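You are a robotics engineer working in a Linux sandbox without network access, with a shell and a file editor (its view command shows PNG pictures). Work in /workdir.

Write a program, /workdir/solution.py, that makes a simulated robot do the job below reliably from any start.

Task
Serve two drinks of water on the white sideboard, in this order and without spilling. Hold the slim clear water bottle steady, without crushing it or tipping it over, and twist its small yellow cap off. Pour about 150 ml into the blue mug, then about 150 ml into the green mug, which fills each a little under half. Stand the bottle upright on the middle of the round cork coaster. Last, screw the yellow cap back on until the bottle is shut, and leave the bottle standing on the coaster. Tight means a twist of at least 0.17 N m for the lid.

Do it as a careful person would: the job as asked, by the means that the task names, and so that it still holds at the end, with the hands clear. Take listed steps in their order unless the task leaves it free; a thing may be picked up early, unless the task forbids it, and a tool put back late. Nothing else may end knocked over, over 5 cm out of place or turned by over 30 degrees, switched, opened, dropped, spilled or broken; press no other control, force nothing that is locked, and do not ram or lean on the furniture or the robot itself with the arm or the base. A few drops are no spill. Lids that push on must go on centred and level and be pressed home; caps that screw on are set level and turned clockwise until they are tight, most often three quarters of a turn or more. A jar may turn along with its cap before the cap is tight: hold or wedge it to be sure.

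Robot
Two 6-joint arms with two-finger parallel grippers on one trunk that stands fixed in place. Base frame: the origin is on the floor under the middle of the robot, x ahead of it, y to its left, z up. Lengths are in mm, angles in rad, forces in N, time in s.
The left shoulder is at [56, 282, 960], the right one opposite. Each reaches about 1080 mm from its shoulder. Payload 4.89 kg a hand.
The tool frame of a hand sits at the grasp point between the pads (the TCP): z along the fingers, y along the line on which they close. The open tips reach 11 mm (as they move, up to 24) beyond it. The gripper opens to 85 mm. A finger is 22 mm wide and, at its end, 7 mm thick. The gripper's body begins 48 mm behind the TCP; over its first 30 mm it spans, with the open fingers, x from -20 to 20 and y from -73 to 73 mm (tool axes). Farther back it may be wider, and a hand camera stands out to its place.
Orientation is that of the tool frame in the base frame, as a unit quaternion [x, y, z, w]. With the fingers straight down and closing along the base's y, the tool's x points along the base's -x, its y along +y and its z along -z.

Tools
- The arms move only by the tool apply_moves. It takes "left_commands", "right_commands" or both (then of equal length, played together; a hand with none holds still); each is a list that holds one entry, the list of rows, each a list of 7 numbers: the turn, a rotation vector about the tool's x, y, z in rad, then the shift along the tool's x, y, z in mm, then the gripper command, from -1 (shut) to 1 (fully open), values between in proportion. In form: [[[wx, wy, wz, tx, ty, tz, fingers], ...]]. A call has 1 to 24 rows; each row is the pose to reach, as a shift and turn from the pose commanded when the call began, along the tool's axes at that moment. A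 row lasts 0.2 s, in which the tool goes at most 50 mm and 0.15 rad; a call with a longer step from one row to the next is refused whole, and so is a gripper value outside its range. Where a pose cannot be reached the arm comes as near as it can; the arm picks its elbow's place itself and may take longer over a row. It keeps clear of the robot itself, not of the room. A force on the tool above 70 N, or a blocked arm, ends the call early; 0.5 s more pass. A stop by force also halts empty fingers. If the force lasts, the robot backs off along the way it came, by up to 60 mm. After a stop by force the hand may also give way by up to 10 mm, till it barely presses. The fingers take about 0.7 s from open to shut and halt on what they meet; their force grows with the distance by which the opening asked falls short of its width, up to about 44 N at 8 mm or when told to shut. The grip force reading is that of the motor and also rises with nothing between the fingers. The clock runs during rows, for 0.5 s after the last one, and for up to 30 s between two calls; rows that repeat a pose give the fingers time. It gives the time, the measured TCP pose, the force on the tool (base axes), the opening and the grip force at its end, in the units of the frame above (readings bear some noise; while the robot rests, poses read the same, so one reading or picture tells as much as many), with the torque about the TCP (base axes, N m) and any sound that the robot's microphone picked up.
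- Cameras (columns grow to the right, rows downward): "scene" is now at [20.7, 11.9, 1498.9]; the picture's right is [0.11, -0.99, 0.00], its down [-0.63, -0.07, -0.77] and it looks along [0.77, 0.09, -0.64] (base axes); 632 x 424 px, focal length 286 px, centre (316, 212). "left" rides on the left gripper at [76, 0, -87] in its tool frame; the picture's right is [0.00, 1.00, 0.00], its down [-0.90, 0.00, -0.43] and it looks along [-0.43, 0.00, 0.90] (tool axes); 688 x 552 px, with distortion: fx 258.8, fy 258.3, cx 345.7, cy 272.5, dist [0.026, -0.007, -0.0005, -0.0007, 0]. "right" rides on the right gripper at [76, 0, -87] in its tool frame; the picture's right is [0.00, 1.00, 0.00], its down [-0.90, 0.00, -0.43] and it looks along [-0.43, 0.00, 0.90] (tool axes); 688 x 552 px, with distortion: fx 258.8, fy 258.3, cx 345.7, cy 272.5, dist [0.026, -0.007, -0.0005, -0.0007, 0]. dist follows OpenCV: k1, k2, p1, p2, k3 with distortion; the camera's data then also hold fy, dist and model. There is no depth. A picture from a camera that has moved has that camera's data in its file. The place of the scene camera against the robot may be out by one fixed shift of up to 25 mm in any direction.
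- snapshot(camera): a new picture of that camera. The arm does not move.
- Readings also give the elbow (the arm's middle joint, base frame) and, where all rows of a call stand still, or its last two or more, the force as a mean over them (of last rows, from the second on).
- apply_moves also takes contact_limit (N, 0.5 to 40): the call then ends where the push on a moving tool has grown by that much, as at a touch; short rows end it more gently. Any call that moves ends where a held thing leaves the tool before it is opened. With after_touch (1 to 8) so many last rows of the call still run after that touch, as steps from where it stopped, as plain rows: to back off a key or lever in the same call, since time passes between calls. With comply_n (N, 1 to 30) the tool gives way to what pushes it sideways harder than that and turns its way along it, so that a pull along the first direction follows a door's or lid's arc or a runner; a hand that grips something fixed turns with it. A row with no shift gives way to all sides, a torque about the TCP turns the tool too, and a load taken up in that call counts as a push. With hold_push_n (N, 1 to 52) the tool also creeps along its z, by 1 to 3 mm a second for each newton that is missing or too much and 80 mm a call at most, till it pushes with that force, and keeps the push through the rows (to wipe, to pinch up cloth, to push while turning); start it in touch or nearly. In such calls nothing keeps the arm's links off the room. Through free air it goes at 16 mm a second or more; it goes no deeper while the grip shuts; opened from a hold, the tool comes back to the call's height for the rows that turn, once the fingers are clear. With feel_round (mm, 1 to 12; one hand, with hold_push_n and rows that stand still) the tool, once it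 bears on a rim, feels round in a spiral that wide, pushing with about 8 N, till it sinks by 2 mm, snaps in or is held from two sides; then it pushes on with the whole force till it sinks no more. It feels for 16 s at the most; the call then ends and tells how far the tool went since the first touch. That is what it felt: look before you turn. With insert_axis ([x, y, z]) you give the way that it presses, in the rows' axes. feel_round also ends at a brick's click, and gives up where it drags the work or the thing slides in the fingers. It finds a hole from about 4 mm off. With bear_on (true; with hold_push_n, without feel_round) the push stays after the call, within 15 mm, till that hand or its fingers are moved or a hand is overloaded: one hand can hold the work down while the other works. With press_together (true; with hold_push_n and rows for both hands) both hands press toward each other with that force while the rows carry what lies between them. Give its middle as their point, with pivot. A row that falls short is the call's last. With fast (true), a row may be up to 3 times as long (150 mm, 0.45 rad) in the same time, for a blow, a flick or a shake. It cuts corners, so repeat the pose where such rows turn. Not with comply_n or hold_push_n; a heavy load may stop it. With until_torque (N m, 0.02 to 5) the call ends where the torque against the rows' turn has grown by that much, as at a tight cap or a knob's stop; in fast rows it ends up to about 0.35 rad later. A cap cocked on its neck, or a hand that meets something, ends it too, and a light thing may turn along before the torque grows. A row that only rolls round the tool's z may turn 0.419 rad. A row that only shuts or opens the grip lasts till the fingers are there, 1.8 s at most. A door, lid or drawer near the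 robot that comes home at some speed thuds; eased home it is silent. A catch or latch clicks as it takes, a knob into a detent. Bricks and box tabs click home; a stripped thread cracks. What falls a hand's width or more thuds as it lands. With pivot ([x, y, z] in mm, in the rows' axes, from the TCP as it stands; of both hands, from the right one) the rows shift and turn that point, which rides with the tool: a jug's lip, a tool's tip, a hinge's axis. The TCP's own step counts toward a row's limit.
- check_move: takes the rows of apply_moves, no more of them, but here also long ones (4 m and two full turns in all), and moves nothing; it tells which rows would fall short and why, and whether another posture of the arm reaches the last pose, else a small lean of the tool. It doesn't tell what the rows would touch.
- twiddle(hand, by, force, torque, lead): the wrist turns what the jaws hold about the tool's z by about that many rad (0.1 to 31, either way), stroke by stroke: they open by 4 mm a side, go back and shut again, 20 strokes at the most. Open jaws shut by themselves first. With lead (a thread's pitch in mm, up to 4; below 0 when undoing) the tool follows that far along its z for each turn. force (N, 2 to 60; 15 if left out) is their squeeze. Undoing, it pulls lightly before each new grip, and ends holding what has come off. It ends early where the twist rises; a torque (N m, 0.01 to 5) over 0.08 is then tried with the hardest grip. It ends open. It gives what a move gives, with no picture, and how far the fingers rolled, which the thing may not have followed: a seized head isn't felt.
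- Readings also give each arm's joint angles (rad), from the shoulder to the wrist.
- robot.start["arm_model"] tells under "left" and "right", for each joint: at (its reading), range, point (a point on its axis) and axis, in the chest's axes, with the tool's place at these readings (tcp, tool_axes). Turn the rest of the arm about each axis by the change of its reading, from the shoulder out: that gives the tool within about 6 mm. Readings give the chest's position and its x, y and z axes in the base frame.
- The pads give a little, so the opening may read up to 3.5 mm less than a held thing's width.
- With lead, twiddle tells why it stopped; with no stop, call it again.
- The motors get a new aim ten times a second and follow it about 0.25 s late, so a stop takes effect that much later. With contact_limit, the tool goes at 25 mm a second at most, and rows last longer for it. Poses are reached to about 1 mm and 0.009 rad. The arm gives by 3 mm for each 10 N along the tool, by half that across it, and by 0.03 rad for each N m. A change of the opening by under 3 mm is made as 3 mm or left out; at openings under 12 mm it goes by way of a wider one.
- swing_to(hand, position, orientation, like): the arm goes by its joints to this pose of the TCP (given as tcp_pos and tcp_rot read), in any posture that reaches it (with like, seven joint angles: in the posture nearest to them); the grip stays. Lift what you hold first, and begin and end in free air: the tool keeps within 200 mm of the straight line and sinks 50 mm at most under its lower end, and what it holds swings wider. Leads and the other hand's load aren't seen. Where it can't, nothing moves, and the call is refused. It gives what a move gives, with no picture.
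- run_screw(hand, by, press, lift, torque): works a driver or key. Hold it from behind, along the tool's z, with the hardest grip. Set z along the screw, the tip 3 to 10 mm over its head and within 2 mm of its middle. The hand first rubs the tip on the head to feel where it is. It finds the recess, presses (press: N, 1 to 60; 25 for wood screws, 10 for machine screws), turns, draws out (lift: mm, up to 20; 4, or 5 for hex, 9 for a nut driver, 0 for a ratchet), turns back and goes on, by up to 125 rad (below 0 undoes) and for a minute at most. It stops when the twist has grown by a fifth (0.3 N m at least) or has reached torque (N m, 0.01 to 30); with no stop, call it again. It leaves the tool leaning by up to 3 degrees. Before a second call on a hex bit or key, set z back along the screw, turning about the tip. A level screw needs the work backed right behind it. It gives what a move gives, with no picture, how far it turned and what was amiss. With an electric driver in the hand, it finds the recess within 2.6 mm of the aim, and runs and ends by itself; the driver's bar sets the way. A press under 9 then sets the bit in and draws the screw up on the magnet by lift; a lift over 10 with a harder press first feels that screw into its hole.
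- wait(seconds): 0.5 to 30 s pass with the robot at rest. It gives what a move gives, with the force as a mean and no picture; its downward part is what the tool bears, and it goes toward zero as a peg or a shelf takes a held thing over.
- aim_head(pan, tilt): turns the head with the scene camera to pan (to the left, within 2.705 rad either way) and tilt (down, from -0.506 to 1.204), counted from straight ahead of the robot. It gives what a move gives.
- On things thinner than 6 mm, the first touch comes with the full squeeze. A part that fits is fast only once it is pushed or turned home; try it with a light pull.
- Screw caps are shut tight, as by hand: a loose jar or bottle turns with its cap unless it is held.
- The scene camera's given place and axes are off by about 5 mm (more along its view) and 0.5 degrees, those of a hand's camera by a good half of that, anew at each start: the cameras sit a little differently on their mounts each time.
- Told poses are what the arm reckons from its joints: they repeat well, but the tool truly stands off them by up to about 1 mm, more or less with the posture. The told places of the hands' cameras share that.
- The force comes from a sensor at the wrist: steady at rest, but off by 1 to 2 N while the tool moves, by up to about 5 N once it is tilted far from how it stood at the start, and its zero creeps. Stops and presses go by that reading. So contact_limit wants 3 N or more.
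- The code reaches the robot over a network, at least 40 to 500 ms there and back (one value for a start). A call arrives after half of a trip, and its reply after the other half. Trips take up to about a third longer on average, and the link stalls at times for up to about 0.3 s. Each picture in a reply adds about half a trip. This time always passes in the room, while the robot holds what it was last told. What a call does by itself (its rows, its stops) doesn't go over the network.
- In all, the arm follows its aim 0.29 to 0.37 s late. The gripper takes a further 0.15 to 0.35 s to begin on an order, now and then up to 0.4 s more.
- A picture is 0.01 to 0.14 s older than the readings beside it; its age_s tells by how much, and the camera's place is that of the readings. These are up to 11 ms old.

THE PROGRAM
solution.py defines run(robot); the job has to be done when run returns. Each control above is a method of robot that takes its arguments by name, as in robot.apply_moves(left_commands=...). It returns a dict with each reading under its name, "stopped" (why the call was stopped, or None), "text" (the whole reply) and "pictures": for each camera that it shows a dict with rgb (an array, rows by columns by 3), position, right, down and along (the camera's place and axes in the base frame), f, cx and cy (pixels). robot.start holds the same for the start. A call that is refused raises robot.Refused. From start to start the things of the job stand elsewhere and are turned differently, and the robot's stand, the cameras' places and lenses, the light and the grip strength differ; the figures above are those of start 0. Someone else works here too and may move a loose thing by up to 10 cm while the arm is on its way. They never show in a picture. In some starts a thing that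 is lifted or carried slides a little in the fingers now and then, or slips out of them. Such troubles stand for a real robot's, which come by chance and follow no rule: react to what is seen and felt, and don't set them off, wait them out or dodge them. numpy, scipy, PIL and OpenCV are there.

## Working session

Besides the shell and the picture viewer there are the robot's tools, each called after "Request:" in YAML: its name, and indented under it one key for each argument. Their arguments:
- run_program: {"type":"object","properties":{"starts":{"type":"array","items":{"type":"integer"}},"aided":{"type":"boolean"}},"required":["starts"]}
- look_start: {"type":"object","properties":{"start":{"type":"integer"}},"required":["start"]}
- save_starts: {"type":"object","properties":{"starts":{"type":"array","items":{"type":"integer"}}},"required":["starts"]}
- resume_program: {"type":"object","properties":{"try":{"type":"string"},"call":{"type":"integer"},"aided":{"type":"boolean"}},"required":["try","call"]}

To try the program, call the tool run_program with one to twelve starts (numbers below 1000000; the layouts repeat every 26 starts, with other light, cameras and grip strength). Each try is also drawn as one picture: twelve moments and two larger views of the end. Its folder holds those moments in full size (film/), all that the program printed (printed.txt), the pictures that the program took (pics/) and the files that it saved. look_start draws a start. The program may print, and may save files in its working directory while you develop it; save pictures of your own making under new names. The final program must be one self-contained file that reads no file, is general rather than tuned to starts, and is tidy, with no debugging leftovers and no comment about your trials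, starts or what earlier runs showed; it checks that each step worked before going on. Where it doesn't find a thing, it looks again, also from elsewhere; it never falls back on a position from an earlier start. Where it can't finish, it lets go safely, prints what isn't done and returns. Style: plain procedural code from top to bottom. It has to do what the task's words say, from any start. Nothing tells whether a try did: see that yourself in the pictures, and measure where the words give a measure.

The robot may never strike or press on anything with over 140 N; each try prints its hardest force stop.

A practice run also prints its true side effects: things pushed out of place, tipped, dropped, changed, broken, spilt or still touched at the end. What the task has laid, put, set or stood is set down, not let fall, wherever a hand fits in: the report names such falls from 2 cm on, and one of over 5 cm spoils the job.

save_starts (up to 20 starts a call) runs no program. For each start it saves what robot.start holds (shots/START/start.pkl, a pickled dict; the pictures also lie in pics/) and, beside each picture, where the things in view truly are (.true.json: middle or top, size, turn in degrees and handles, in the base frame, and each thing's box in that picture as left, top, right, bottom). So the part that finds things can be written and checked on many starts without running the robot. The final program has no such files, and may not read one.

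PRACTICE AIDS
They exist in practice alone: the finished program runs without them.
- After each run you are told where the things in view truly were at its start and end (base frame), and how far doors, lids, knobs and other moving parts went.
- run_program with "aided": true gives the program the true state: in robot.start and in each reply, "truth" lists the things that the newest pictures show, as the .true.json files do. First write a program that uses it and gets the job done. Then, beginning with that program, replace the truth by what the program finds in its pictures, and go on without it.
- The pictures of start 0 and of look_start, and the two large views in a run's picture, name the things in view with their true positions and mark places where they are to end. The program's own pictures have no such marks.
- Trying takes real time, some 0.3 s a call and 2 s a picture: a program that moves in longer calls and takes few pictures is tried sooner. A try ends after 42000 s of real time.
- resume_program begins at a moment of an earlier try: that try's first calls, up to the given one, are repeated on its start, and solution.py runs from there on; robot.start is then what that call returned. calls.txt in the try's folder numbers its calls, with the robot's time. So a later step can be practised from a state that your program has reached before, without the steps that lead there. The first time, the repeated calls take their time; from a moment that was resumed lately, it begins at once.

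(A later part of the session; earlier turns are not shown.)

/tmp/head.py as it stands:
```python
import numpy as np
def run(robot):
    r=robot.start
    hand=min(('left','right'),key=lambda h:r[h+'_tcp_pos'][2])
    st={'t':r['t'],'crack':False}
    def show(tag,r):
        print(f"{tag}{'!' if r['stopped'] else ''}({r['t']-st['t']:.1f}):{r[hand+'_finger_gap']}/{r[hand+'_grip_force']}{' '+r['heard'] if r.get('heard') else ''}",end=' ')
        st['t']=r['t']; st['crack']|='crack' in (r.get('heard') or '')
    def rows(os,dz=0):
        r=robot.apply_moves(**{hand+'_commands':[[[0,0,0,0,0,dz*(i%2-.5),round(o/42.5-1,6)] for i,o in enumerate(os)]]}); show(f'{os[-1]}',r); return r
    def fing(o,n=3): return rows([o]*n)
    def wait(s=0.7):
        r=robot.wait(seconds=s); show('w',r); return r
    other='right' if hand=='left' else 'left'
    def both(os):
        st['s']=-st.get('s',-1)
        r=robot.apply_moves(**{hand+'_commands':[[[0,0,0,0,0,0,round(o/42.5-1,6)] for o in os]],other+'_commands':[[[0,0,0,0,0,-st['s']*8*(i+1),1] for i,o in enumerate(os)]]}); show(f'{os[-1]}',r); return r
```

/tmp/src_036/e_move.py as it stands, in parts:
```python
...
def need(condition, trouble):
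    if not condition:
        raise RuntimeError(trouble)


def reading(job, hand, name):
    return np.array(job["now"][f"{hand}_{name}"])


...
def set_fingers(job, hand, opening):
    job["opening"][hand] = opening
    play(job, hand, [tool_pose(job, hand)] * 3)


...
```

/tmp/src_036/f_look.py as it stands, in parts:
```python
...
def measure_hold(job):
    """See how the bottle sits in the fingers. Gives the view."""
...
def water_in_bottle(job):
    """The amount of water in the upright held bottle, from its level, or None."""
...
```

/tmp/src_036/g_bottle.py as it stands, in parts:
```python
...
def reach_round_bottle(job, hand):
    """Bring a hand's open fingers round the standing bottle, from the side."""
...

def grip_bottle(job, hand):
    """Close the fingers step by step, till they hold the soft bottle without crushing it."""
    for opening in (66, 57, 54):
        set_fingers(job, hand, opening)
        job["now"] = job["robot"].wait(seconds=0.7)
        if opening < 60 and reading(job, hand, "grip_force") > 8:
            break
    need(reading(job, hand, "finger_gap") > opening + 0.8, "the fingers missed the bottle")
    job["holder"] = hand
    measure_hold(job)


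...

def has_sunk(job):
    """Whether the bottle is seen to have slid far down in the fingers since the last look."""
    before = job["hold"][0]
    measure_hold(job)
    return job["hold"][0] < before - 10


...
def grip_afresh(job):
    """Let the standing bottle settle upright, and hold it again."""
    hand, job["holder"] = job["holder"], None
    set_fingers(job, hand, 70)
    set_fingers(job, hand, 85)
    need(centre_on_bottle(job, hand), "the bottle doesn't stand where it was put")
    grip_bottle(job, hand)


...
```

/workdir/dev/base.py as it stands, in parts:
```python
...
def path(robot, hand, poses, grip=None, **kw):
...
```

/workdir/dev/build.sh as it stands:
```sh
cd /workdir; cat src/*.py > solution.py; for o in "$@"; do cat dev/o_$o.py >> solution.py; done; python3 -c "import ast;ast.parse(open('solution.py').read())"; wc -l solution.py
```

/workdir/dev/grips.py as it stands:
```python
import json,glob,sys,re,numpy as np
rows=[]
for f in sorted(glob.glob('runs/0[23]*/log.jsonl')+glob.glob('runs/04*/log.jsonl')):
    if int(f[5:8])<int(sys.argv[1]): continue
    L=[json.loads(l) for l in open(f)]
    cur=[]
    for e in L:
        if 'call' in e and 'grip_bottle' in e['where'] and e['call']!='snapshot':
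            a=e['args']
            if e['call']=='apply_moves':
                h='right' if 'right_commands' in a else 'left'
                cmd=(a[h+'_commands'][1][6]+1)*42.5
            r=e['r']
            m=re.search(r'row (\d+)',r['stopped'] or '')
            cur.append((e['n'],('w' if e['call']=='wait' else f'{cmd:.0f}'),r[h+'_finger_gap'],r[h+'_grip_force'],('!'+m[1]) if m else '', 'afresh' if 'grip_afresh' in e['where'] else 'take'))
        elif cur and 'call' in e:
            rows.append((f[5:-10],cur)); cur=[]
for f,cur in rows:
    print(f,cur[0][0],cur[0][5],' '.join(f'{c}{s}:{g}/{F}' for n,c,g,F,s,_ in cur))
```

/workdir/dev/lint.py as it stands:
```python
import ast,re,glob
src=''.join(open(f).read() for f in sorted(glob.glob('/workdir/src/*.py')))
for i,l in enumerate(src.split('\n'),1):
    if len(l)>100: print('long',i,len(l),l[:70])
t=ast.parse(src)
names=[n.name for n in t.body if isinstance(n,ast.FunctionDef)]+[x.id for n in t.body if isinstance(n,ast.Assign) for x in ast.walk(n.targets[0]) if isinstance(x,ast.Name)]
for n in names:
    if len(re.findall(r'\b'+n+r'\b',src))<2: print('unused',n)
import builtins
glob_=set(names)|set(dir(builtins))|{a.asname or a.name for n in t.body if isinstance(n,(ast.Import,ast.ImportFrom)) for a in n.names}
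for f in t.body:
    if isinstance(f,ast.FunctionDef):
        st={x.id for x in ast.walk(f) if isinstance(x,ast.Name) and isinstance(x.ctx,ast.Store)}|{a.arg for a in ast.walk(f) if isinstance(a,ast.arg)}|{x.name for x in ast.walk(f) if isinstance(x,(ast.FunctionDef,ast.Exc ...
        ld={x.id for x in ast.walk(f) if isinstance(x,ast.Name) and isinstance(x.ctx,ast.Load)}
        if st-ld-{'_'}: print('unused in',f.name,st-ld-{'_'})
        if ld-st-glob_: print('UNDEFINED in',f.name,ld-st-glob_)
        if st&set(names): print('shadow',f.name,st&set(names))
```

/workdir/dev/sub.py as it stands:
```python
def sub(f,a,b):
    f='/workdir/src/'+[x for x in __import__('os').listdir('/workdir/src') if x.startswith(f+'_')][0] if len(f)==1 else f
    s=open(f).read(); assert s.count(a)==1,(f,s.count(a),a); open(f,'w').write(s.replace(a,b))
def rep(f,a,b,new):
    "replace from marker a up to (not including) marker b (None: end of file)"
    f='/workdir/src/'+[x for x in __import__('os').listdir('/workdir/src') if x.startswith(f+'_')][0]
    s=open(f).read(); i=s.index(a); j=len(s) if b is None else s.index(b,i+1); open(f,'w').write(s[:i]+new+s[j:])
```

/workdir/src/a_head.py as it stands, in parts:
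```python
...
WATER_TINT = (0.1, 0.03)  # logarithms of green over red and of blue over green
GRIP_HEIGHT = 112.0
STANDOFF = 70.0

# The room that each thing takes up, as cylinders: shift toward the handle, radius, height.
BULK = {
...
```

```bash
cd /workdir; cat /tmp/head.py - > solution.py <<'E'
    for rep in range(24):
        robot.apply_moves(**{hand+'_commands':[[[0,0,0,0,0,0,round(70/42.5-1,6)]]*2]})
        w=0.09*(1 if (rep+3)//6%2==0 else -1)
        robot.apply_moves(**{hand+'_commands':[[[w/2,0,0,0,0,0,round(70/42.5-1,6)],[w,0,0,0,0,0.3,round(70/42.5-1,6)]]]})
        r=robot.apply_moves(**{hand+'_commands':[[[0,0,0,0,0,0,round(66/42.5-1,6)]]*2]}); st['t']=r['t']
        fing(61.5); r=wait(0.7)
        ask=round(max(54,r[hand+'_finger_gap']+r[hand+'_grip_force']/1.7-7.5),1)
        fing(ask); wait(0.5); print()
        if st['crack']: return
E
```

```text
(no output)
```

Request:
resume_program:
  try: "036_start1016"
  call: 132

```text
start 1016: the program ran to its end; ended at 343 s after 35 calls; force stops 0; side effects: water broken; water is still touched; picture: runs/057_start1016/film.png
truly, at the start (base frame, mm): still water bottle middle [903.0, 265.0, 931.0], turned -147.0 degrees; mug middle [1020.0, 174.0, 872.0], turned -68.0 degrees; mug middle [771.0, -20.0, 872.0], turned -31.0 degrees; coaster middle [839.0, -270.0, 827.0], turned -100.0 degrees
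truly, at the end (base frame, mm): still water bottle middle [911.0, 277.0, 931.0], turned -143.0 degrees; mug middle [1020.0, 174.0, 872.0], turned -68.0 degrees; mug middle [771.0, -20.0, 872.0], turned -31.0 degrees; coaster middle [839.0, -270.0, 827.0], turned -100.0 degrees; spray bottle trigger middle [1011.0, 53.0, 1049.0], turned to -0.0 degrees (shut 0.0, open 20.0); spray bottle middle [1011.0, 17.0, 959.0], turned -89.0 degrees
truly, parts that move: spray bottle trigger turns from 0 (shut) to 20 (open) degrees: -0 at the start, -0 to -0 on the way, -0 at the end
61.5(2.0):61.5/1.1 w(1.4):61.5/1.0 54.6(2.7):56.4/14.3 w(1.2):56.8/14.6 
61.5(1.9):61.5/1.4 w(1.4):61.5/1.5 54.9(2.8):56.8/9.5 w(1.2):56.8/10.4 
61.5(1.9):61.5/0.1 w(1.5):61.5/0.0 54(2.8):56.4/12.4 w(1.2):56.4/12.2 
61.5(1.9):61.2/0.1 w(1.4):61.2/0.0 54(2.1):56.1/12.8 w(1.3):56.1/12.8 
61.5(1.9):61.9/0.0 w(1.4):61.9/0.1 54.5!(2.2):57.5/0.0 crack w(1.2):55.8/2.1
```

```bash
cd /workdir && cat /tmp/head.py - > solution.py <<'E'
    for seq in ([57]*5,[57]*2+[56.1]*3,[57]*2+[55.6]*3,[57]*4+[55.6]*2,[58]*2+[56]*3,[63,60,57,57,57],[64,63,62,61,60,59,58,57,57,57],[64,63,62,61,60,59,58,57,56,55,55,55]):
      print(seq,end=' ')
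      for k in range(6):
        r=robot.apply_moves(**{hand+'_commands':[[[0,0,0,0,0,0,round(66/42.5-1,6)]]*3]}); t=r['t']
        s=1 if k%2 else -1
        r=robot.apply_moves(**{hand+'_commands':[[[0,0,0,0,0,0,round(o/42.5-1,6)] for o in seq]],other+'_commands':[[[0,0,0,0,0,s*6*(i+1),1] for i,o in enumerate(seq)]]})
        q=robot.wait(seconds=0.5)
        print(f"{r['t']-t-.2*len(seq):.1f}{'!' if r['stopped'] else ' '}{r[hand+'_finger_gap']}/{r[hand+'_grip_force']:.0f}>{q[hand+'_finger_gap']}/{q[hand+'_grip_force']:.0f}",end='|')
      print()
E
```

```text
(no output)
```

Request:
resume_program:
  try: "036_start1016"
  call: 21

```text
start 1016: the program ran to its end; ended at 311 s after 144 calls; force stops 0; side effects: water is still touched; picture: runs/058_start1016/film.png
truly, at the start (base frame, mm): still water bottle middle [903.0, 265.0, 931.0], turned -147.0 degrees; mug middle [1020.0, 174.0, 872.0], turned -68.0 degrees; mug middle [771.0, -20.0, 872.0], turned -31.0 degrees; coaster middle [839.0, -270.0, 827.0], turned -100.0 degrees
truly, at the end (base frame, mm): still water bottle middle [922.0, 262.0, 931.0], turned -145.0 degrees; mug middle [1020.0, 174.0, 872.0], turned -68.0 degrees; mug middle [771.0, -20.0, 872.0], turned -31.0 degrees; coaster middle [839.0, -270.0, 827.0], turned -100.0 degrees; lid middle [922.0, 262.0, 1034.0], turned -145.0 degrees; spray bottle trigger middle [1011.0, 53.0, 1049.0], turned to -0.0 degrees (shut 0.0, open 20.0); spray bottle middle [1011.0, 17.0, 959.0], turned -89.0 degrees
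truly, parts that move: spray bottle trigger turns from 0 (shut) to 20 (open) degrees: -0 at the start, -0 to -0 on the way, -0 at the end
[57, 57, 57, 57, 57] 1.7 58.1/1>58.5/6|1.4!59.8/2>58.5/4|1.2!59.5/2>58.1/8|1.1!59.5/8>65.6/2|1.0!59.5/3>67.3/1|1.5!60.5/0>58.5/3|
[57, 57, 56.1, 56.1, 56.1] 1.3!59.5/3>57.5/8|1.1!59.8/10>64.3/0|1.2!59.5/3>57.5/3|1.5!59.8/3>57.5/9|1.2!62.9/2>57.1/27|1.2!59.5/4>58.5/6|
[57, 57, 55.6, 55.6, 55.6] 0.9 57.5/9>57.5/10|1.3!59.8/7>57.5/10|1.4!58.1/9>57.5/11|1.5!59.5/16>57.5/10|1.6 57.5/11>57.5/11|2.0 58.1/10>57.1/12|
[57, 57, 57, 57, 55.6, 55.6] 1.0 57.1/11>57.1/11|0.9 57.1/11>57.1/11|1.2!58.5/12>57.5/10|0.9 57.1/11>57.1/11|0.9 57.5/10>57.1/10|0.9 57.1/10>57.1/11|
[58, 58, 56, 56, 56] 1.3!59.5/4>58.1/8|1.8 57.5/10>57.5/10|1.5!58.8/14>58.1/9|1.6!56.1/36>57.5/8|1.3!59.5/4>56.4/0|1.6!57.1/13>57.5/10|
[63, 60, 57, 57, 57] 1.3!59.8/2>58.8/6|1.1!60.5/0>58.5/5|1.6!59.8/11>60.5/1|1.2!60.5/1>56.8/0|0.9 58.8/7>58.8/6|1.4!58.8/6>58.5/8|
[64, 63, 62, 61, 60, 59, 58, 57, 57, 57] 0.9 58.5/7>58.5/7|1.6!61.2/0>67.7/1|0.9 58.5/8>58.5/8|0.9 58.1/8>58.1/8|1.0 58.1/8>58.1/8|0.9 58.1/8>58.1/8|
[64, 63, 62, 61, 60, 59, 58, 57, 56, 55, 55, 55] 1.7 57.1/12>57.1/12|0.9 56.8/12>56.8/12|1.0 57.1/12>57.1/12|0.9 57.1/11>57.1/11|0.9 56.8/13>56.8/13|0.9 56.8/12>56.8/13|
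```

```bash
cd /workdir; cat /tmp/head.py - > solution.py <<'E'
    for move,step,end in ((1,.4,57),(0,.4,57),(0,1,57),(0,.4,58),(0,.4,59),(0,.4,56)):
      seq=np.arange(end,65.01,step)[::-1].tolist()
      print(move,step,end,end=': ')
      for k in range(8):
        r=robot.apply_moves(**{hand+'_commands':[[[0,0,0,0,0,0.1,round(66/42.5-1,6)]]*3]}); t=r['t']
        s=1 if k%2 else -1
        c={hand+'_commands':[[[0,0,0,0,0,0,round(o/42.5-1,6)] for o in seq]]}
        if move: c[other+'_commands']=[[[0,0,0,0,0,s*4*(i+1),1] for i,o in enumerate(seq)]]
        r=robot.apply_moves(**c)
        q=robot.wait(seconds=0.5)
        print(f"{r['t']-t-.2*len(seq):.1f}{'!' if r['stopped'] else ' '}{r[hand+'_finger_gap']}/{r[hand+'_grip_force']:.0f}>{q[hand+'_finger_gap']}/{q[hand+'_grip_force']:.0f}",end='|')
      print()
E
```

```text
(no output)
```

Request:
resume_program:
  try: "036_start1016"
  call: 21

```text
start 1016: the program ran to its end; ended at 435 s after 144 calls; force stops 0; side effects: water is still touched; picture: runs/059_start1016/film.png
truly, at the start (base frame, mm): still water bottle middle [903.0, 265.0, 931.0], turned -147.0 degrees; mug middle [1020.0, 174.0, 872.0], turned -68.0 degrees; mug middle [771.0, -20.0, 872.0], turned -31.0 degrees; coaster middle [839.0, -270.0, 827.0], turned -100.0 degrees
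truly, at the end (base frame, mm): still water bottle middle [917.0, 264.0, 931.0], turned -145.0 degrees; mug middle [1020.0, 174.0, 872.0], turned -68.0 degrees; mug middle [771.0, -20.0, 872.0], turned -31.0 degrees; coaster middle [839.0, -270.0, 827.0], turned -100.0 degrees; lid middle [917.0, 264.0, 1034.0], turned -145.0 degrees; spray bottle trigger middle [1011.0, 53.0, 1049.0], turned to -0.0 degrees (shut 0.0, open 20.0); spray bottle middle [1011.0, 17.0, 959.0], turned -89.0 degrees
truly, parts that move: spray bottle trigger turns from 0 (shut) to 20 (open) degrees: -0 at the start, -0 to -0 on the way, -0 at the end
1 0.4 57: 1.0 58.5/6>58.5/7|1.1!58.1/7>58.1/7|1.5!67.7/0>67.7/0|1.5!59.2/7>58.5/7|1.2!67.7/0>58.8/6|2.0!59.5/0>58.5/7|2.1!56.4/0>58.8/5|1.6 59.2/0>55.8/29|
0 0.4 57: 1.1 58.8/5>58.8/5|2.6!61.2/2>58.5/7|0.9 58.5/6>58.5/7|1.2 58.5/7>58.5/7|0.9 58.5/6>58.5/7|1.3 58.8/6>58.8/5|2.3 57.5/0>58.8/5|1.6!59.8/7>67.7/0|
0 1 57: 0.9 58.1/7>58.1/7|1.1 58.1/7>58.1/7|2.2!60.5/13>58.5/11|0.9 58.5/7>58.5/8|0.9 58.1/8>58.1/8|1.6 58.1/2>58.5/6|1.1 58.1/8>58.1/8|1.0 58.1/7>58.1/7|
0 0.4 58: 2.1 58.5/6>58.5/7|1.9!68.0/0>58.8/6|2.1 58.8/6>58.8/6|1.6!59.5/6>59.2/5|1.8!67.7/0>59.2/5|1.3 58.8/5>58.8/6|1.6!67.3/2>58.8/6|1.8!66.6/2>58.8/6|
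0 0.4 59: 0.9 59.2/4>59.2/4|0.9 58.5/6>58.5/7|1.5!60.5/0>57.5/29|1.0 58.5/6>58.5/6|1.1!60.9/6>60.5/5|1.6 59.5/3>59.5/3|1.3 58.5/7>58.5/7|1.8 59.5/3>59.5/3|
0 0.4 56: 1.8 58.1/9>58.1/9|1.5 57.5/12>57.5/12|1.6 57.5/9>58.1/10|1.9 57.5/10>57.5/10|1.2 58.1/9>58.1/8|2.4 58.1/9>58.1/8|1.6 57.5/9>57.5/9|2.5 57.5/9>57.5/8|
```

```bash
cd /workdir; cat /tmp/head.py - > solution.py <<'E'
    from scipy.spatial.transform import Rotation as R
    up=np.sign(R.from_quat(r[hand+'_tcp_rot']).as_matrix()[2,0]); at=0
    for h in (36,26,16,8):
      robot.apply_moves(**{hand+'_commands':[[[0,0,0,0,0,0,round(75/42.5-1,6)]]*2]})
      robot.apply_moves(**{hand+'_commands':[[[0,0,0,up*(h-at),0,0,round(75/42.5-1,6)]]*2]}); at=h
      print('\n',h,end=': ')
      for o in (54,52,54):
        r=robot.apply_moves(**{hand+'_commands':[[[0,0,0,0,0,0,round(66/42.5-1,6)]]*2]}); st['t']=r['t']
        fing(o-(3 if h>30 else 0)); print('|',end=' ')
        if st['crack']: return
E
```

```text
(no output)
```

Request:
resume_program:
  try: "036_start1016"
  call: 132

```text
start 1016: the program ran to its end; ended at 301 s after 8 calls; force stops 0; side effects: water broken; water is still touched; picture: runs/060_start1016/film.png
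truly, at the start (base frame, mm): still water bottle middle [903.0, 265.0, 931.0], turned -147.0 degrees; mug middle [1020.0, 174.0, 872.0], turned -68.0 degrees; mug middle [771.0, -20.0, 872.0], turned -31.0 degrees; coaster middle [839.0, -270.0, 827.0], turned -100.0 degrees
truly, at the end (base frame, mm): still water bottle middle [910.0, 277.0, 931.0], turned -144.0 degrees; mug middle [1020.0, 174.0, 872.0], turned -68.0 degrees; mug middle [771.0, -20.0, 872.0], turned -31.0 degrees; coaster middle [839.0, -270.0, 827.0], turned -100.0 degrees; spray bottle trigger middle [1011.0, 53.0, 1049.0], turned to -0.0 degrees (shut 0.0, open 20.0); spray bottle middle [1011.0, 17.0, 959.0], turned -89.0 degrees
truly, parts that move: spray bottle trigger turns from 0 (shut) to 20 (open) degrees: -0 at the start, -0 to -0 on the way, -0 at the end

 36: 51(2.8):53.7/14.0 | 49(3.1):51.7/15.4 | 51!(2.3):60.9/0.2 crack |
```

```bash
cd /workdir && python3 - <<'E'
import sys; sys.path.insert(0,'dev')
from sub import sub,rep
sub('a','GRIP_HEIGHT = 112.0\n','''GRIP_HEIGHT = 112.0
GRIP_OPENINGS = (54.0, 56.0)  # across the bottle's flats, and across its edges
GRIP_FORCE, GRIP_SHORTFALL = 13.0, 2.3
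''')
s=open('src/g_bottle.py').read()
a=s.index('def grip_bottle'); b=s.index('def has_sunk')
s=s[:a]+'''def grip_bottle(job, hand, aim):
    """Grip the soft bottle, and note how much more gently the same place can be gripped again.

    The fingers close in one go and ask for clearly less than the bottle's width: if they halt only
    just short of the opening asked, they hunt to and fro, which dents it.
    """
    set_fingers(job, hand, 66)
    for opening in (aim, aim - 3):
        set_fingers(job, hand, opening)
        job["now"] = job["robot"].wait(seconds=1.5)
        force = reading(job, hand, "grip_force")
        if force > GRIP_FORCE / 2:
            break
    shortfall = reading(job, hand, "finger_gap") - opening
    need(shortfall > 0.8, "the fingers missed the bottle")
    to_spare = min((force - GRIP_FORCE) / 2.7, (shortfall - GRIP_SHORTFALL) * 3)
    job["holder"], job["next grip"] = hand, min(opening + max(to_spare, 0), GRIP_OPENINGS[1])
    measure_hold(job)


def take_bottle(job, hand):
    reach_round_bottle(job, hand)
    grip_bottle(job, hand, GRIP_OPENINGS[0])


'''+s[b:]
s=s.replace('''"the bottle doesn't stand where it was put")
    grip_bottle(job, hand)''','''"the bottle doesn't stand where it was put")
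    grip_bottle(job, hand, job["next grip"])''')
open('src/g_bottle.py','w').write(s)
E
grep -n "grip_bottle\|grip_afresh\|take_bottle" src/*.py; sed -n 89,127p src/i_cap.py; sh dev/build.sh log; python3 dev/lint.py
```

```text
src/g_bottle.py:41:def grip_bottle(job, hand, aim):
src/g_bottle.py:61:def take_bottle(job, hand):
src/g_bottle.py:63:    grip_bottle(job, hand, GRIP_OPENINGS[0])
src/g_bottle.py:119:def grip_afresh(job):
src/g_bottle.py:125:    grip_bottle(job, hand, job["next grip"])
src/g_bottle.py:143:        take_bottle(job, nearer_hand(job))
src/g_bottle.py:147:        grip_afresh(job)
src/g_bottle.py:155:    take_bottle(job, OTHER[hand])
src/g_bottle.py:169:        grip_afresh(job)
src/i_cap.py:91:    take_bottle(job, "left")
src/i_cap.py:102:        grip_afresh(job)
src/i_cap.py:294:        take_bottle(job, "left")
def hold_for_opening(job):
    """Hold the bottle in the left hand, where its water shows and the right gets at its cap."""
    take_bottle(job, "left")
    foot = job["places"]["shut bottle"]
    rise = UP * (foot - job["corner"])
    job["corner"] = job["corner"] + rise
    for name in (*MUGS, "coaster"):
        job["places"][name] = job["places"][name] + rise
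    job["water"] = water_in_bottle(job)
    away = 0 if job["water"] else 80
    if away or room_over_cap(job, foot + UP * CAP_SEAT) < 20:
        stand_nearby(job, lambda spot: min(room_over_cap(job, spot + UP * CAP_SEAT),
                                           flat_distance(spot, foot) - away))
        grip_afresh(job)
        job["water"] = job["water"] or water_in_bottle(job)
    need(job["water"], "the water in the bottle is not to be seen")


def open_bottle(job):
    """Twist the cap off the held bottle and put it down."""
    if job["bottle"] == "open bottle":
        look_again(job, "cap")
        if "cap" in job["seen"] and plan_cap_grip(dict(job, holder=None), 0.0, 0.0)[2] >= 0:
            spot = plan_cap_spot(job)
            pick_cap_up(job, 0.0, 0.0)
            put_cap_down(job, spot)
            free_cap_hand(job)
        return
    if job["holder"] is None:
        hold_for_opening(job)
    spot = plan_cap_spot(job)
    take_cap_on_bottle(job, cap_yaw(job["places"]["shut bottle"]), 0.0, 1.5)
    job["now"] = job["robot"].twiddle(hand="right", by=-12, force=25, lead=-3)
    need("come off" in (job["now"]["stopped"] or ""), "the cap didn't come off")
    lift_cap_off(job)
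    put_cap_down(job, spot)
    free_cap_hand(job)


1784 solution.py
unused in hold_firmly {'foot'}
unused in free_bottle_hand {'foot'}
```

```bash
cd /workdir && python3 - <<'E'
import sys; sys.path.insert(0,'dev')
from sub import sub,rep
sub('i','''        grip_afresh(job)
        job["water"] = job["water"] or water_in_bottle(job)
''','''    grip_afresh(job)
    job["water"] = job["water"] or water_in_bottle(job)
''')
E
sh dev/build.sh log; python3 dev/lint.py
```

```text
1784 solution.py
unused in hold_firmly {'foot'}
unused in free_bottle_hand {'foot'}
```

Request:
run_program:
  starts: [1016,283,285,269]

```text
start 1016: the program ran to its end; ended at 441 s after 207 calls; force stops 0; side effects: none; picture: runs/061_start1016/film.png
truly, at the start (base frame, mm): still water bottle middle [903.0, 265.0, 931.0], turned -147.0 degrees; mug middle [1020.0, 174.0, 872.0], turned -68.0 degrees; mug middle [771.0, -20.0, 872.0], turned -31.0 degrees; coaster middle [839.0, -270.0, 827.0], turned -100.0 degrees
truly, at the end (base frame, mm): still water bottle middle [840.0, -272.0, 937.0], turned -174.0 degrees; mug middle [1020.0, 174.0, 872.0], turned -68.0 degrees; mug middle [771.0, -20.0, 872.0], turned -31.0 degrees; coaster middle [839.0, -270.0, 827.0], turned -100.0 degrees; water jug middle [881.0, -635.0, 929.0], turned -89.0 degrees
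truly, parts that move: spray bottle trigger turns from 0 (shut) to 20 (open) degrees: -0 at the start, -0 to -0 on the way, -0 at the end; top sideboard drawer slides from 0 (shut) to 338 (open) mm: 0 at the start, 0 to 0 on the way, 0 at the end
at 28 ['carry_over', 'carry', 'travel'] Trouble: stopped in row 7 (left hand): the held thing left the tool; the commanded pose is now the measured one
The blue mug holds about 148 ml.
The green mug holds about 146 ml.

start 283: the program ran to its end; ended at 439 s after 222 calls; force stops 0; side effects: none; picture: runs/061_start283/film.png
truly, at the start (base frame, mm): still water bottle middle [733.0, 276.0, 929.0], turned 165.0 degrees; mug middle [809.0, 70.0, 870.0], turned 34.0 degrees; mug middle [808.0, -81.0, 870.0], turned 80.0 degrees; coaster middle [837.0, -390.0, 826.0], turned -143.0 degrees; lid middle [733.0, 276.0, 1033.0], turned 165.0 degrees
truly, at the end (base frame, mm): still water bottle middle [837.0, -390.0, 935.0], turned -73.0 degrees; mug middle [809.0, 70.0, 870.0], turned 34.0 degrees; mug middle [808.0, -81.0, 870.0], turned 80.0 degrees; coaster middle [838.0, -390.0, 826.0], turned -148.0 degrees; lid middle [837.0, -390.0, 1039.0], turned -29.0 degrees
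truly, parts that move: spray bottle trigger turns from 0 (shut) to 20 (open) degrees: -0 at the start, -0 to -0 on the way, -0 at the end; top sideboard drawer slides from 0 (shut) to 338 (open) mm: 0 at the start, 0 to 0 on the way, 0 at the end
The blue mug holds about 151 ml.
The green mug holds about 151 ml.

start 285: the program ran to its end; ended at 554 s after 266 calls; force stops 0; side effects: none; picture: runs/061_start285/film.png
truly, at the start (base frame, mm): still water bottle middle [967.0, 196.0, 918.0], turned -160.0 degrees; mug middle [698.0, -29.0, 859.0], turned 8.0 degrees; mug middle [843.0, -323.0, 859.0], turned 72.0 degrees; coaster middle [689.0, -356.0, 815.0], turned 140.0 degrees
truly, at the end (base frame, mm): still water bottle middle [689.0, -360.0, 924.0], turned -82.0 degrees; mug middle [698.0, -29.0, 859.0], turned 8.0 degrees; mug middle [843.0, -323.0, 859.0], turned 72.0 degrees; coaster middle [690.0, -356.0, 815.0], turned 134.0 degrees; water jug middle [711.0, -782.0, 917.0], turned -95.0 degrees; flask cup middle [917.0, -730.0, 1044.0], turned -95.0 degrees; kettle lid middle [753.0, -981.0, 1027.0], turned to -0.0 degrees (shut 0.0, open 82.0); lid middle [689.0, -360.0, 1028.0], turned -1.0 degrees; sugar bowl lid middle [740.0, -624.0, 848.0], turned -5.0 degrees; sugar bowl middle [740.0, -624.0, 844.0], turned -5.0 degrees
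truly, parts that move: spray bottle trigger turns from 0 (shut) to 20 (open) degrees: -0 at the start, -0 to -0 on the way, -0 at the end; top sideboard drawer slides from 0 (shut) to 338 (open) mm: 0 at the start, 0 to 0 on the way, 0 at the end; kettle lid turns from 0 (shut) to 82 (open) degrees: -0 at the start, -0 to -0 on the way, -0 at the end
The blue mug holds about 155 ml.
The green mug holds about 142 ml.

start 269: the program ran to its end; ended at 319 s after 161 calls; force stops 0; side effects: none; picture: runs/061_start269/film.png
truly, at the start (base frame, mm): still water bottle middle [731.0, 211.0, 917.0], turned 161.0 degrees; mug middle [962.0, -19.0, 858.0], turned 5.0 degrees; mug middle [807.0, -91.0, 858.0], turned 9.0 degrees; coaster middle [656.0, -410.0, 814.0], turned -156.0 degrees; lid middle [731.0, 211.0, 1021.0], turned 161.0 degrees
truly, at the end (base frame, mm): still water bottle middle [656.0, -410.0, 923.0], turned 119.0 degrees; mug middle [962.0, -19.0, 858.0], turned 5.0 degrees; mug middle [807.0, -91.0, 858.0], turned 9.0 degrees; coaster middle [656.0, -410.0, 814.0], turned -157.0 degrees; water jug middle [708.0, -707.0, 916.0], turned -96.0 degrees; flask cup middle [899.0, -798.0, 1043.0], turned -96.0 degrees; lid middle [656.0, -410.0, 1027.0], turned 146.0 degrees; vacuum flask middle [899.0, -798.0, 937.0], turned -96.0 degrees
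truly, parts that move: spray bottle trigger turns from 0 (shut) to 20 (open) degrees: -0 at the start, -0 to -0 on the way, -0 at the end; top sideboard drawer slides from 0 (shut) to 338 (open) mm: 0 at the start, 0 to 0 on the way, 0 at the end; kettle lid turns from 0 (shut) to 82 (open) degrees: -0 at the start, -0 to -0 on the way, -0 at the end
The blue mug holds about 150 ml.
The green mug holds about 152 ml.
```

```bash
cd /workdir; sed -i "s#glob.glob('runs/04\*/log.jsonl')#glob.glob('runs/0[4-9]*/log.jsonl')#" dev/grips.py; python3 dev/grips.py 61 | cut -c1-110 | head -30; dev/l 061_start1016 24 34 | cut -c1-170
```

```text
061_start1016 22 take 66:66.3/0.1 54:56.4/15.2 w:56.4/15.1
061_start1016 47 take 66:66.3/0.0 54:56.4/13.8 w:56.4/13.7
061_start1016 67 afresh 66:66.0/0.2 54:56.4/14.6 w:56.4/14.6
061_start1016 123 afresh 66:66.0/0.2 54:56.4/12.9 w:56.4/13.1
061_start1016 161 afresh 66:66.3/0.0 54:56.8/12.7 w:56.8/12.6
061_start269 22 take 66:66.3/0.0 54:57.2/23.5 w:57.2/23.6
061_start269 41 afresh 66:66.0/0.1 56:58.8/15.1 w:58.8/14.4
061_start269 115 afresh 66:66.3/0.0 56:58.8/14.4 w:58.8/14.4
061_start283 22 take 66:66.6/0.1 54:57.6/19.4 w:57.6/19.3
061_start283 41 afresh 66:66.6/0.0 56:58.9/13.3 w:58.9/13.7
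061_start283 121 take 66:66.6/0.1 54:57.6/16.5 w:57.6/17.9
061_start283 141 afresh 66:65.9/0.1 56:58.2/12.7 w:58.2/13.0
061_start285 22 take 66:66.5/0.0 54:57.4/18.9 w:57.4/18.7
061_start285 42 afresh 66:66.5/0.0 56:58.1/13.7 w:58.1/14.2
061_start285 113 take 66:66.5/0.0 54:56.6/17.9 w:56.6/17.9
061_start285 150 afresh 66:66.5/0.1 55:57.8/13.9 w:57.8/13.1
061_start285 242 take 66:66.5/0.1 54:57.8/18.1 w:57.8/18.5
24 open_bottle/hold_for_opening/take_bottle/grip_bottle l t48.5 [903.5,265.3,935.6] F[4.1,0.9,-4.0] Tz-0.28 g56.4/15.1  
25 take_bottle/grip_bottle/measure_hold l snap
    find ['shut bottle'] [0.6, -0.0, -112.1]
26 hold_for_opening/water_in_bottle/measure_hold l snap
    find ['shut bottle'] [0.6, -0.0, -112.1]
    water_in_bottle [] 416.6
    free_spot [] [786.6, -130.6, 823.6]
27 rest/hop r t53.6 [579.1,-460.8,1243.3] F[-0.1,-0.2,0.0] Tz-0.01 g85.3/0.1  
28 carry_over/carry l t55.8 [903.4,265.6,1011.1] F[4.1,1.0,-5.3] Tz-0.33 g53.7/0.1 STOP 7  held thing left the tool
29 rest/hop r t58.2 [580.9,-270.2,1243.3] F[-0.9,-0.4,-0.7] Tz0.02 g85.3/0.2  
30 work_through/free_bottle_hand/ease_off l t59.3 [903.4,265.6,1011.2] F[3.7,0.8,-5.2] Tz-0.3 g53.7/0.1  
31 free_bottle_hand/raise_hand l t60.8 [903.4,265.6,1020.6] F[3.5,0.9,-4.8] Tz-0.28 g53.7/0.0  
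32 free_bottle_hand/release_bottle/set_fingers l t63.0 [903.4,265.7,1020.7] F[3.6,0.8,-4.9] Tz-0.26 g85.3/0.1  
33 free_bottle_hand/release_bottle l t65.1 [834.8,277.7,1021.1] F[4.2,1.2,-4.6] Tz-0.32 g85.3/0.1  
34 rest/hop l t68.2 [640.1,330.4,1244.2] F[4.2,0.6,-4.5] Tz-0.25 g85.3/0.0  
```

View /workdir/runs/061_start1016/film.png

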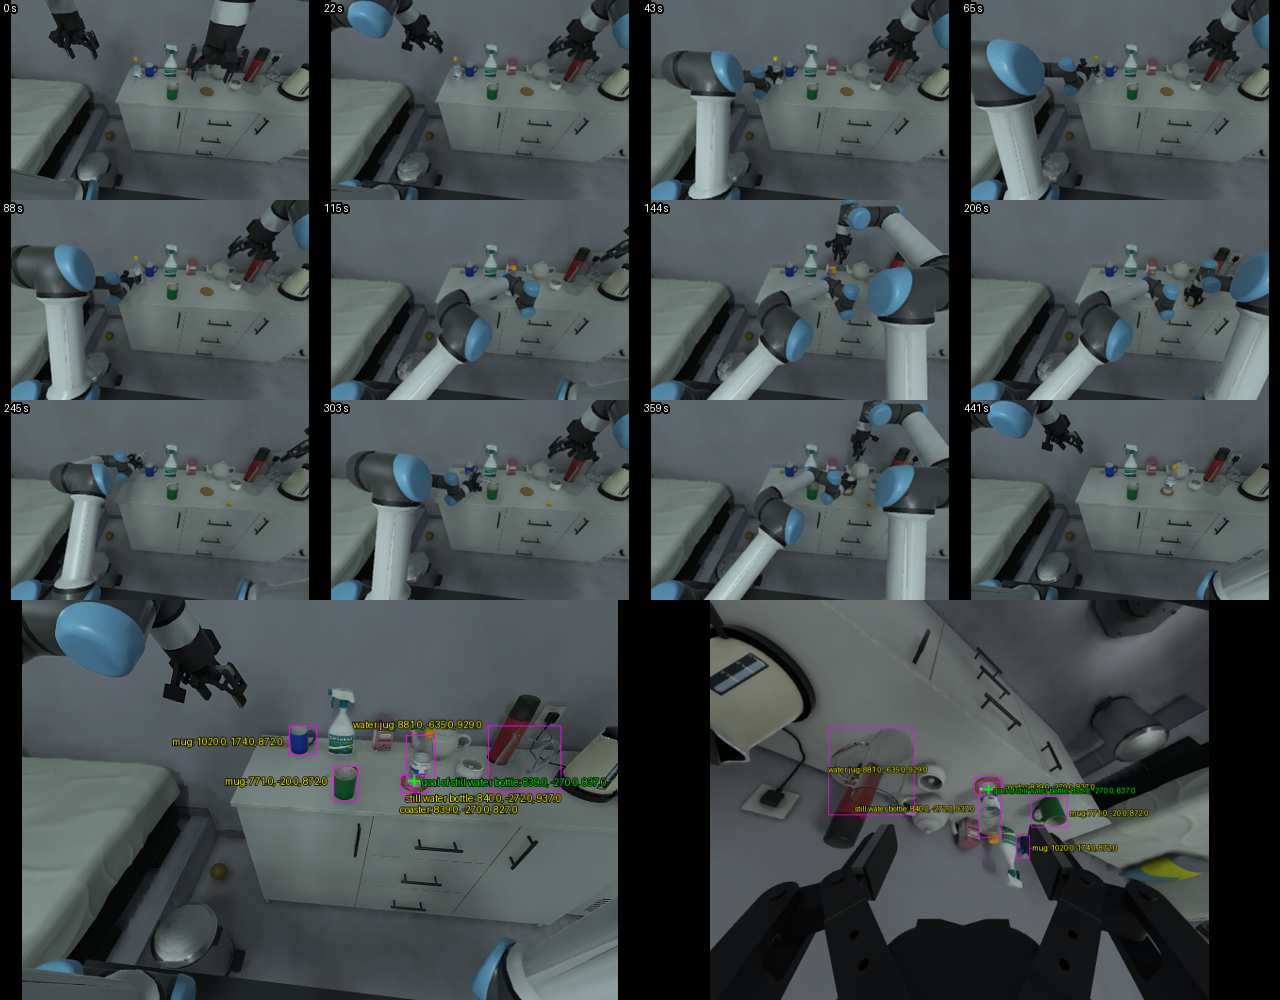

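```bash
cd /workdir && python3 - <<'E'
import sys; sys.path.insert(0,'dev')
from sub import sub,rep
sub('a','GRIP_FORCE, GRIP_SHORTFALL = 13.0, 2.3\n','''GRIP_FORCE, GRIP_SHORTFALL = 13.0, 2.3
GRIP_EASING = (2.7, 0.33)  # what force and shortfall lose for each mm more of opening
''')
sub('g','to_spare = min((force - GRIP_FORCE) / 2.7, (shortfall - GRIP_SHORTFALL) * 3)','to_spare = np.divide([force - GRIP_FORCE, shortfall - GRIP_SHORTFALL], GRIP_EASING).min()')
E
sh dev/build.sh; python3 dev/lint.py; python3 -c "import ast;ast.parse(open('solution.py').read())"; awk 'length>100' solution.py | head; grep -n -i "truth\|open(\|debug\|trial\|start [0-9]\|imwrite\|pickle" solution.py | head; diff /tmp/solution_036.py solution.py | head -70; cp solution.py /tmp/solution_062.py; rm -rf /tmp/src_062; cp -r src /tmp/src_062
```

```text
1732 solution.py
unused in hold_firmly {'foot'}
unused in free_bottle_hand {'foot'}
37a38,40
> GRIP_OPENINGS = (54.0, 56.0)  # across the bottle's flats, and across its edges
> GRIP_FORCE, GRIP_SHORTFALL = 13.0, 2.3
> GRIP_EASING = (2.7, 0.33)  # what force and shortfall lose for each mm more of opening
1116,1118c1119,1126
< def grip_bottle(job, hand):
<     """Close the fingers step by step, till they hold the soft bottle without crushing it."""
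<     for opening in (66, 57, 54):
---
> def grip_bottle(job, hand, aim):
>     """Grip the soft bottle, and note how much more gently the same place can be gripped again.
> 
>     The fingers close in one go and ask for clearly less than the bottle's width: if they halt only
>     just short of the opening asked, they hunt to and fro, which dents it.
>     """
>     set_fingers(job, hand, 66)
>     for opening in (aim, aim - 3):
1120,1121c1128,1130
<         job["now"] = job["robot"].wait(seconds=0.7)
<         if opening < 60 and reading(job, hand, "grip_force") > 8:
---
>         job["now"] = job["robot"].wait(seconds=1.5)
>         force = reading(job, hand, "grip_force")
>         if force > GRIP_FORCE / 2:
1123,1124c1132,1135
<     need(reading(job, hand, "finger_gap") > opening + 0.8, "the fingers missed the bottle")
<     job["holder"] = hand
---
>     shortfall = reading(job, hand, "finger_gap") - opening
>     need(shortfall > 0.8, "the fingers missed the bottle")
>     to_spare = np.divide([force - GRIP_FORCE, shortfall - GRIP_SHORTFALL], GRIP_EASING).min()
>     job["holder"], job["next grip"] = hand, min(opening + max(to_spare, 0), GRIP_OPENINGS[1])
1130c1141
<     grip_bottle(job, hand)
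---
>     grip_bottle(job, hand, GRIP_OPENINGS[0])
1192c1203
<     grip_bottle(job, hand)
---
>     grip_bottle(job, hand, job["next grip"])
1437,1438c1448,1449
<         grip_afresh(job)
<         job["water"] = job["water"] or water_in_bottle(job)
---
>     grip_afresh(job)
>     job["water"] = job["water"] or water_in_bottle(job)
```

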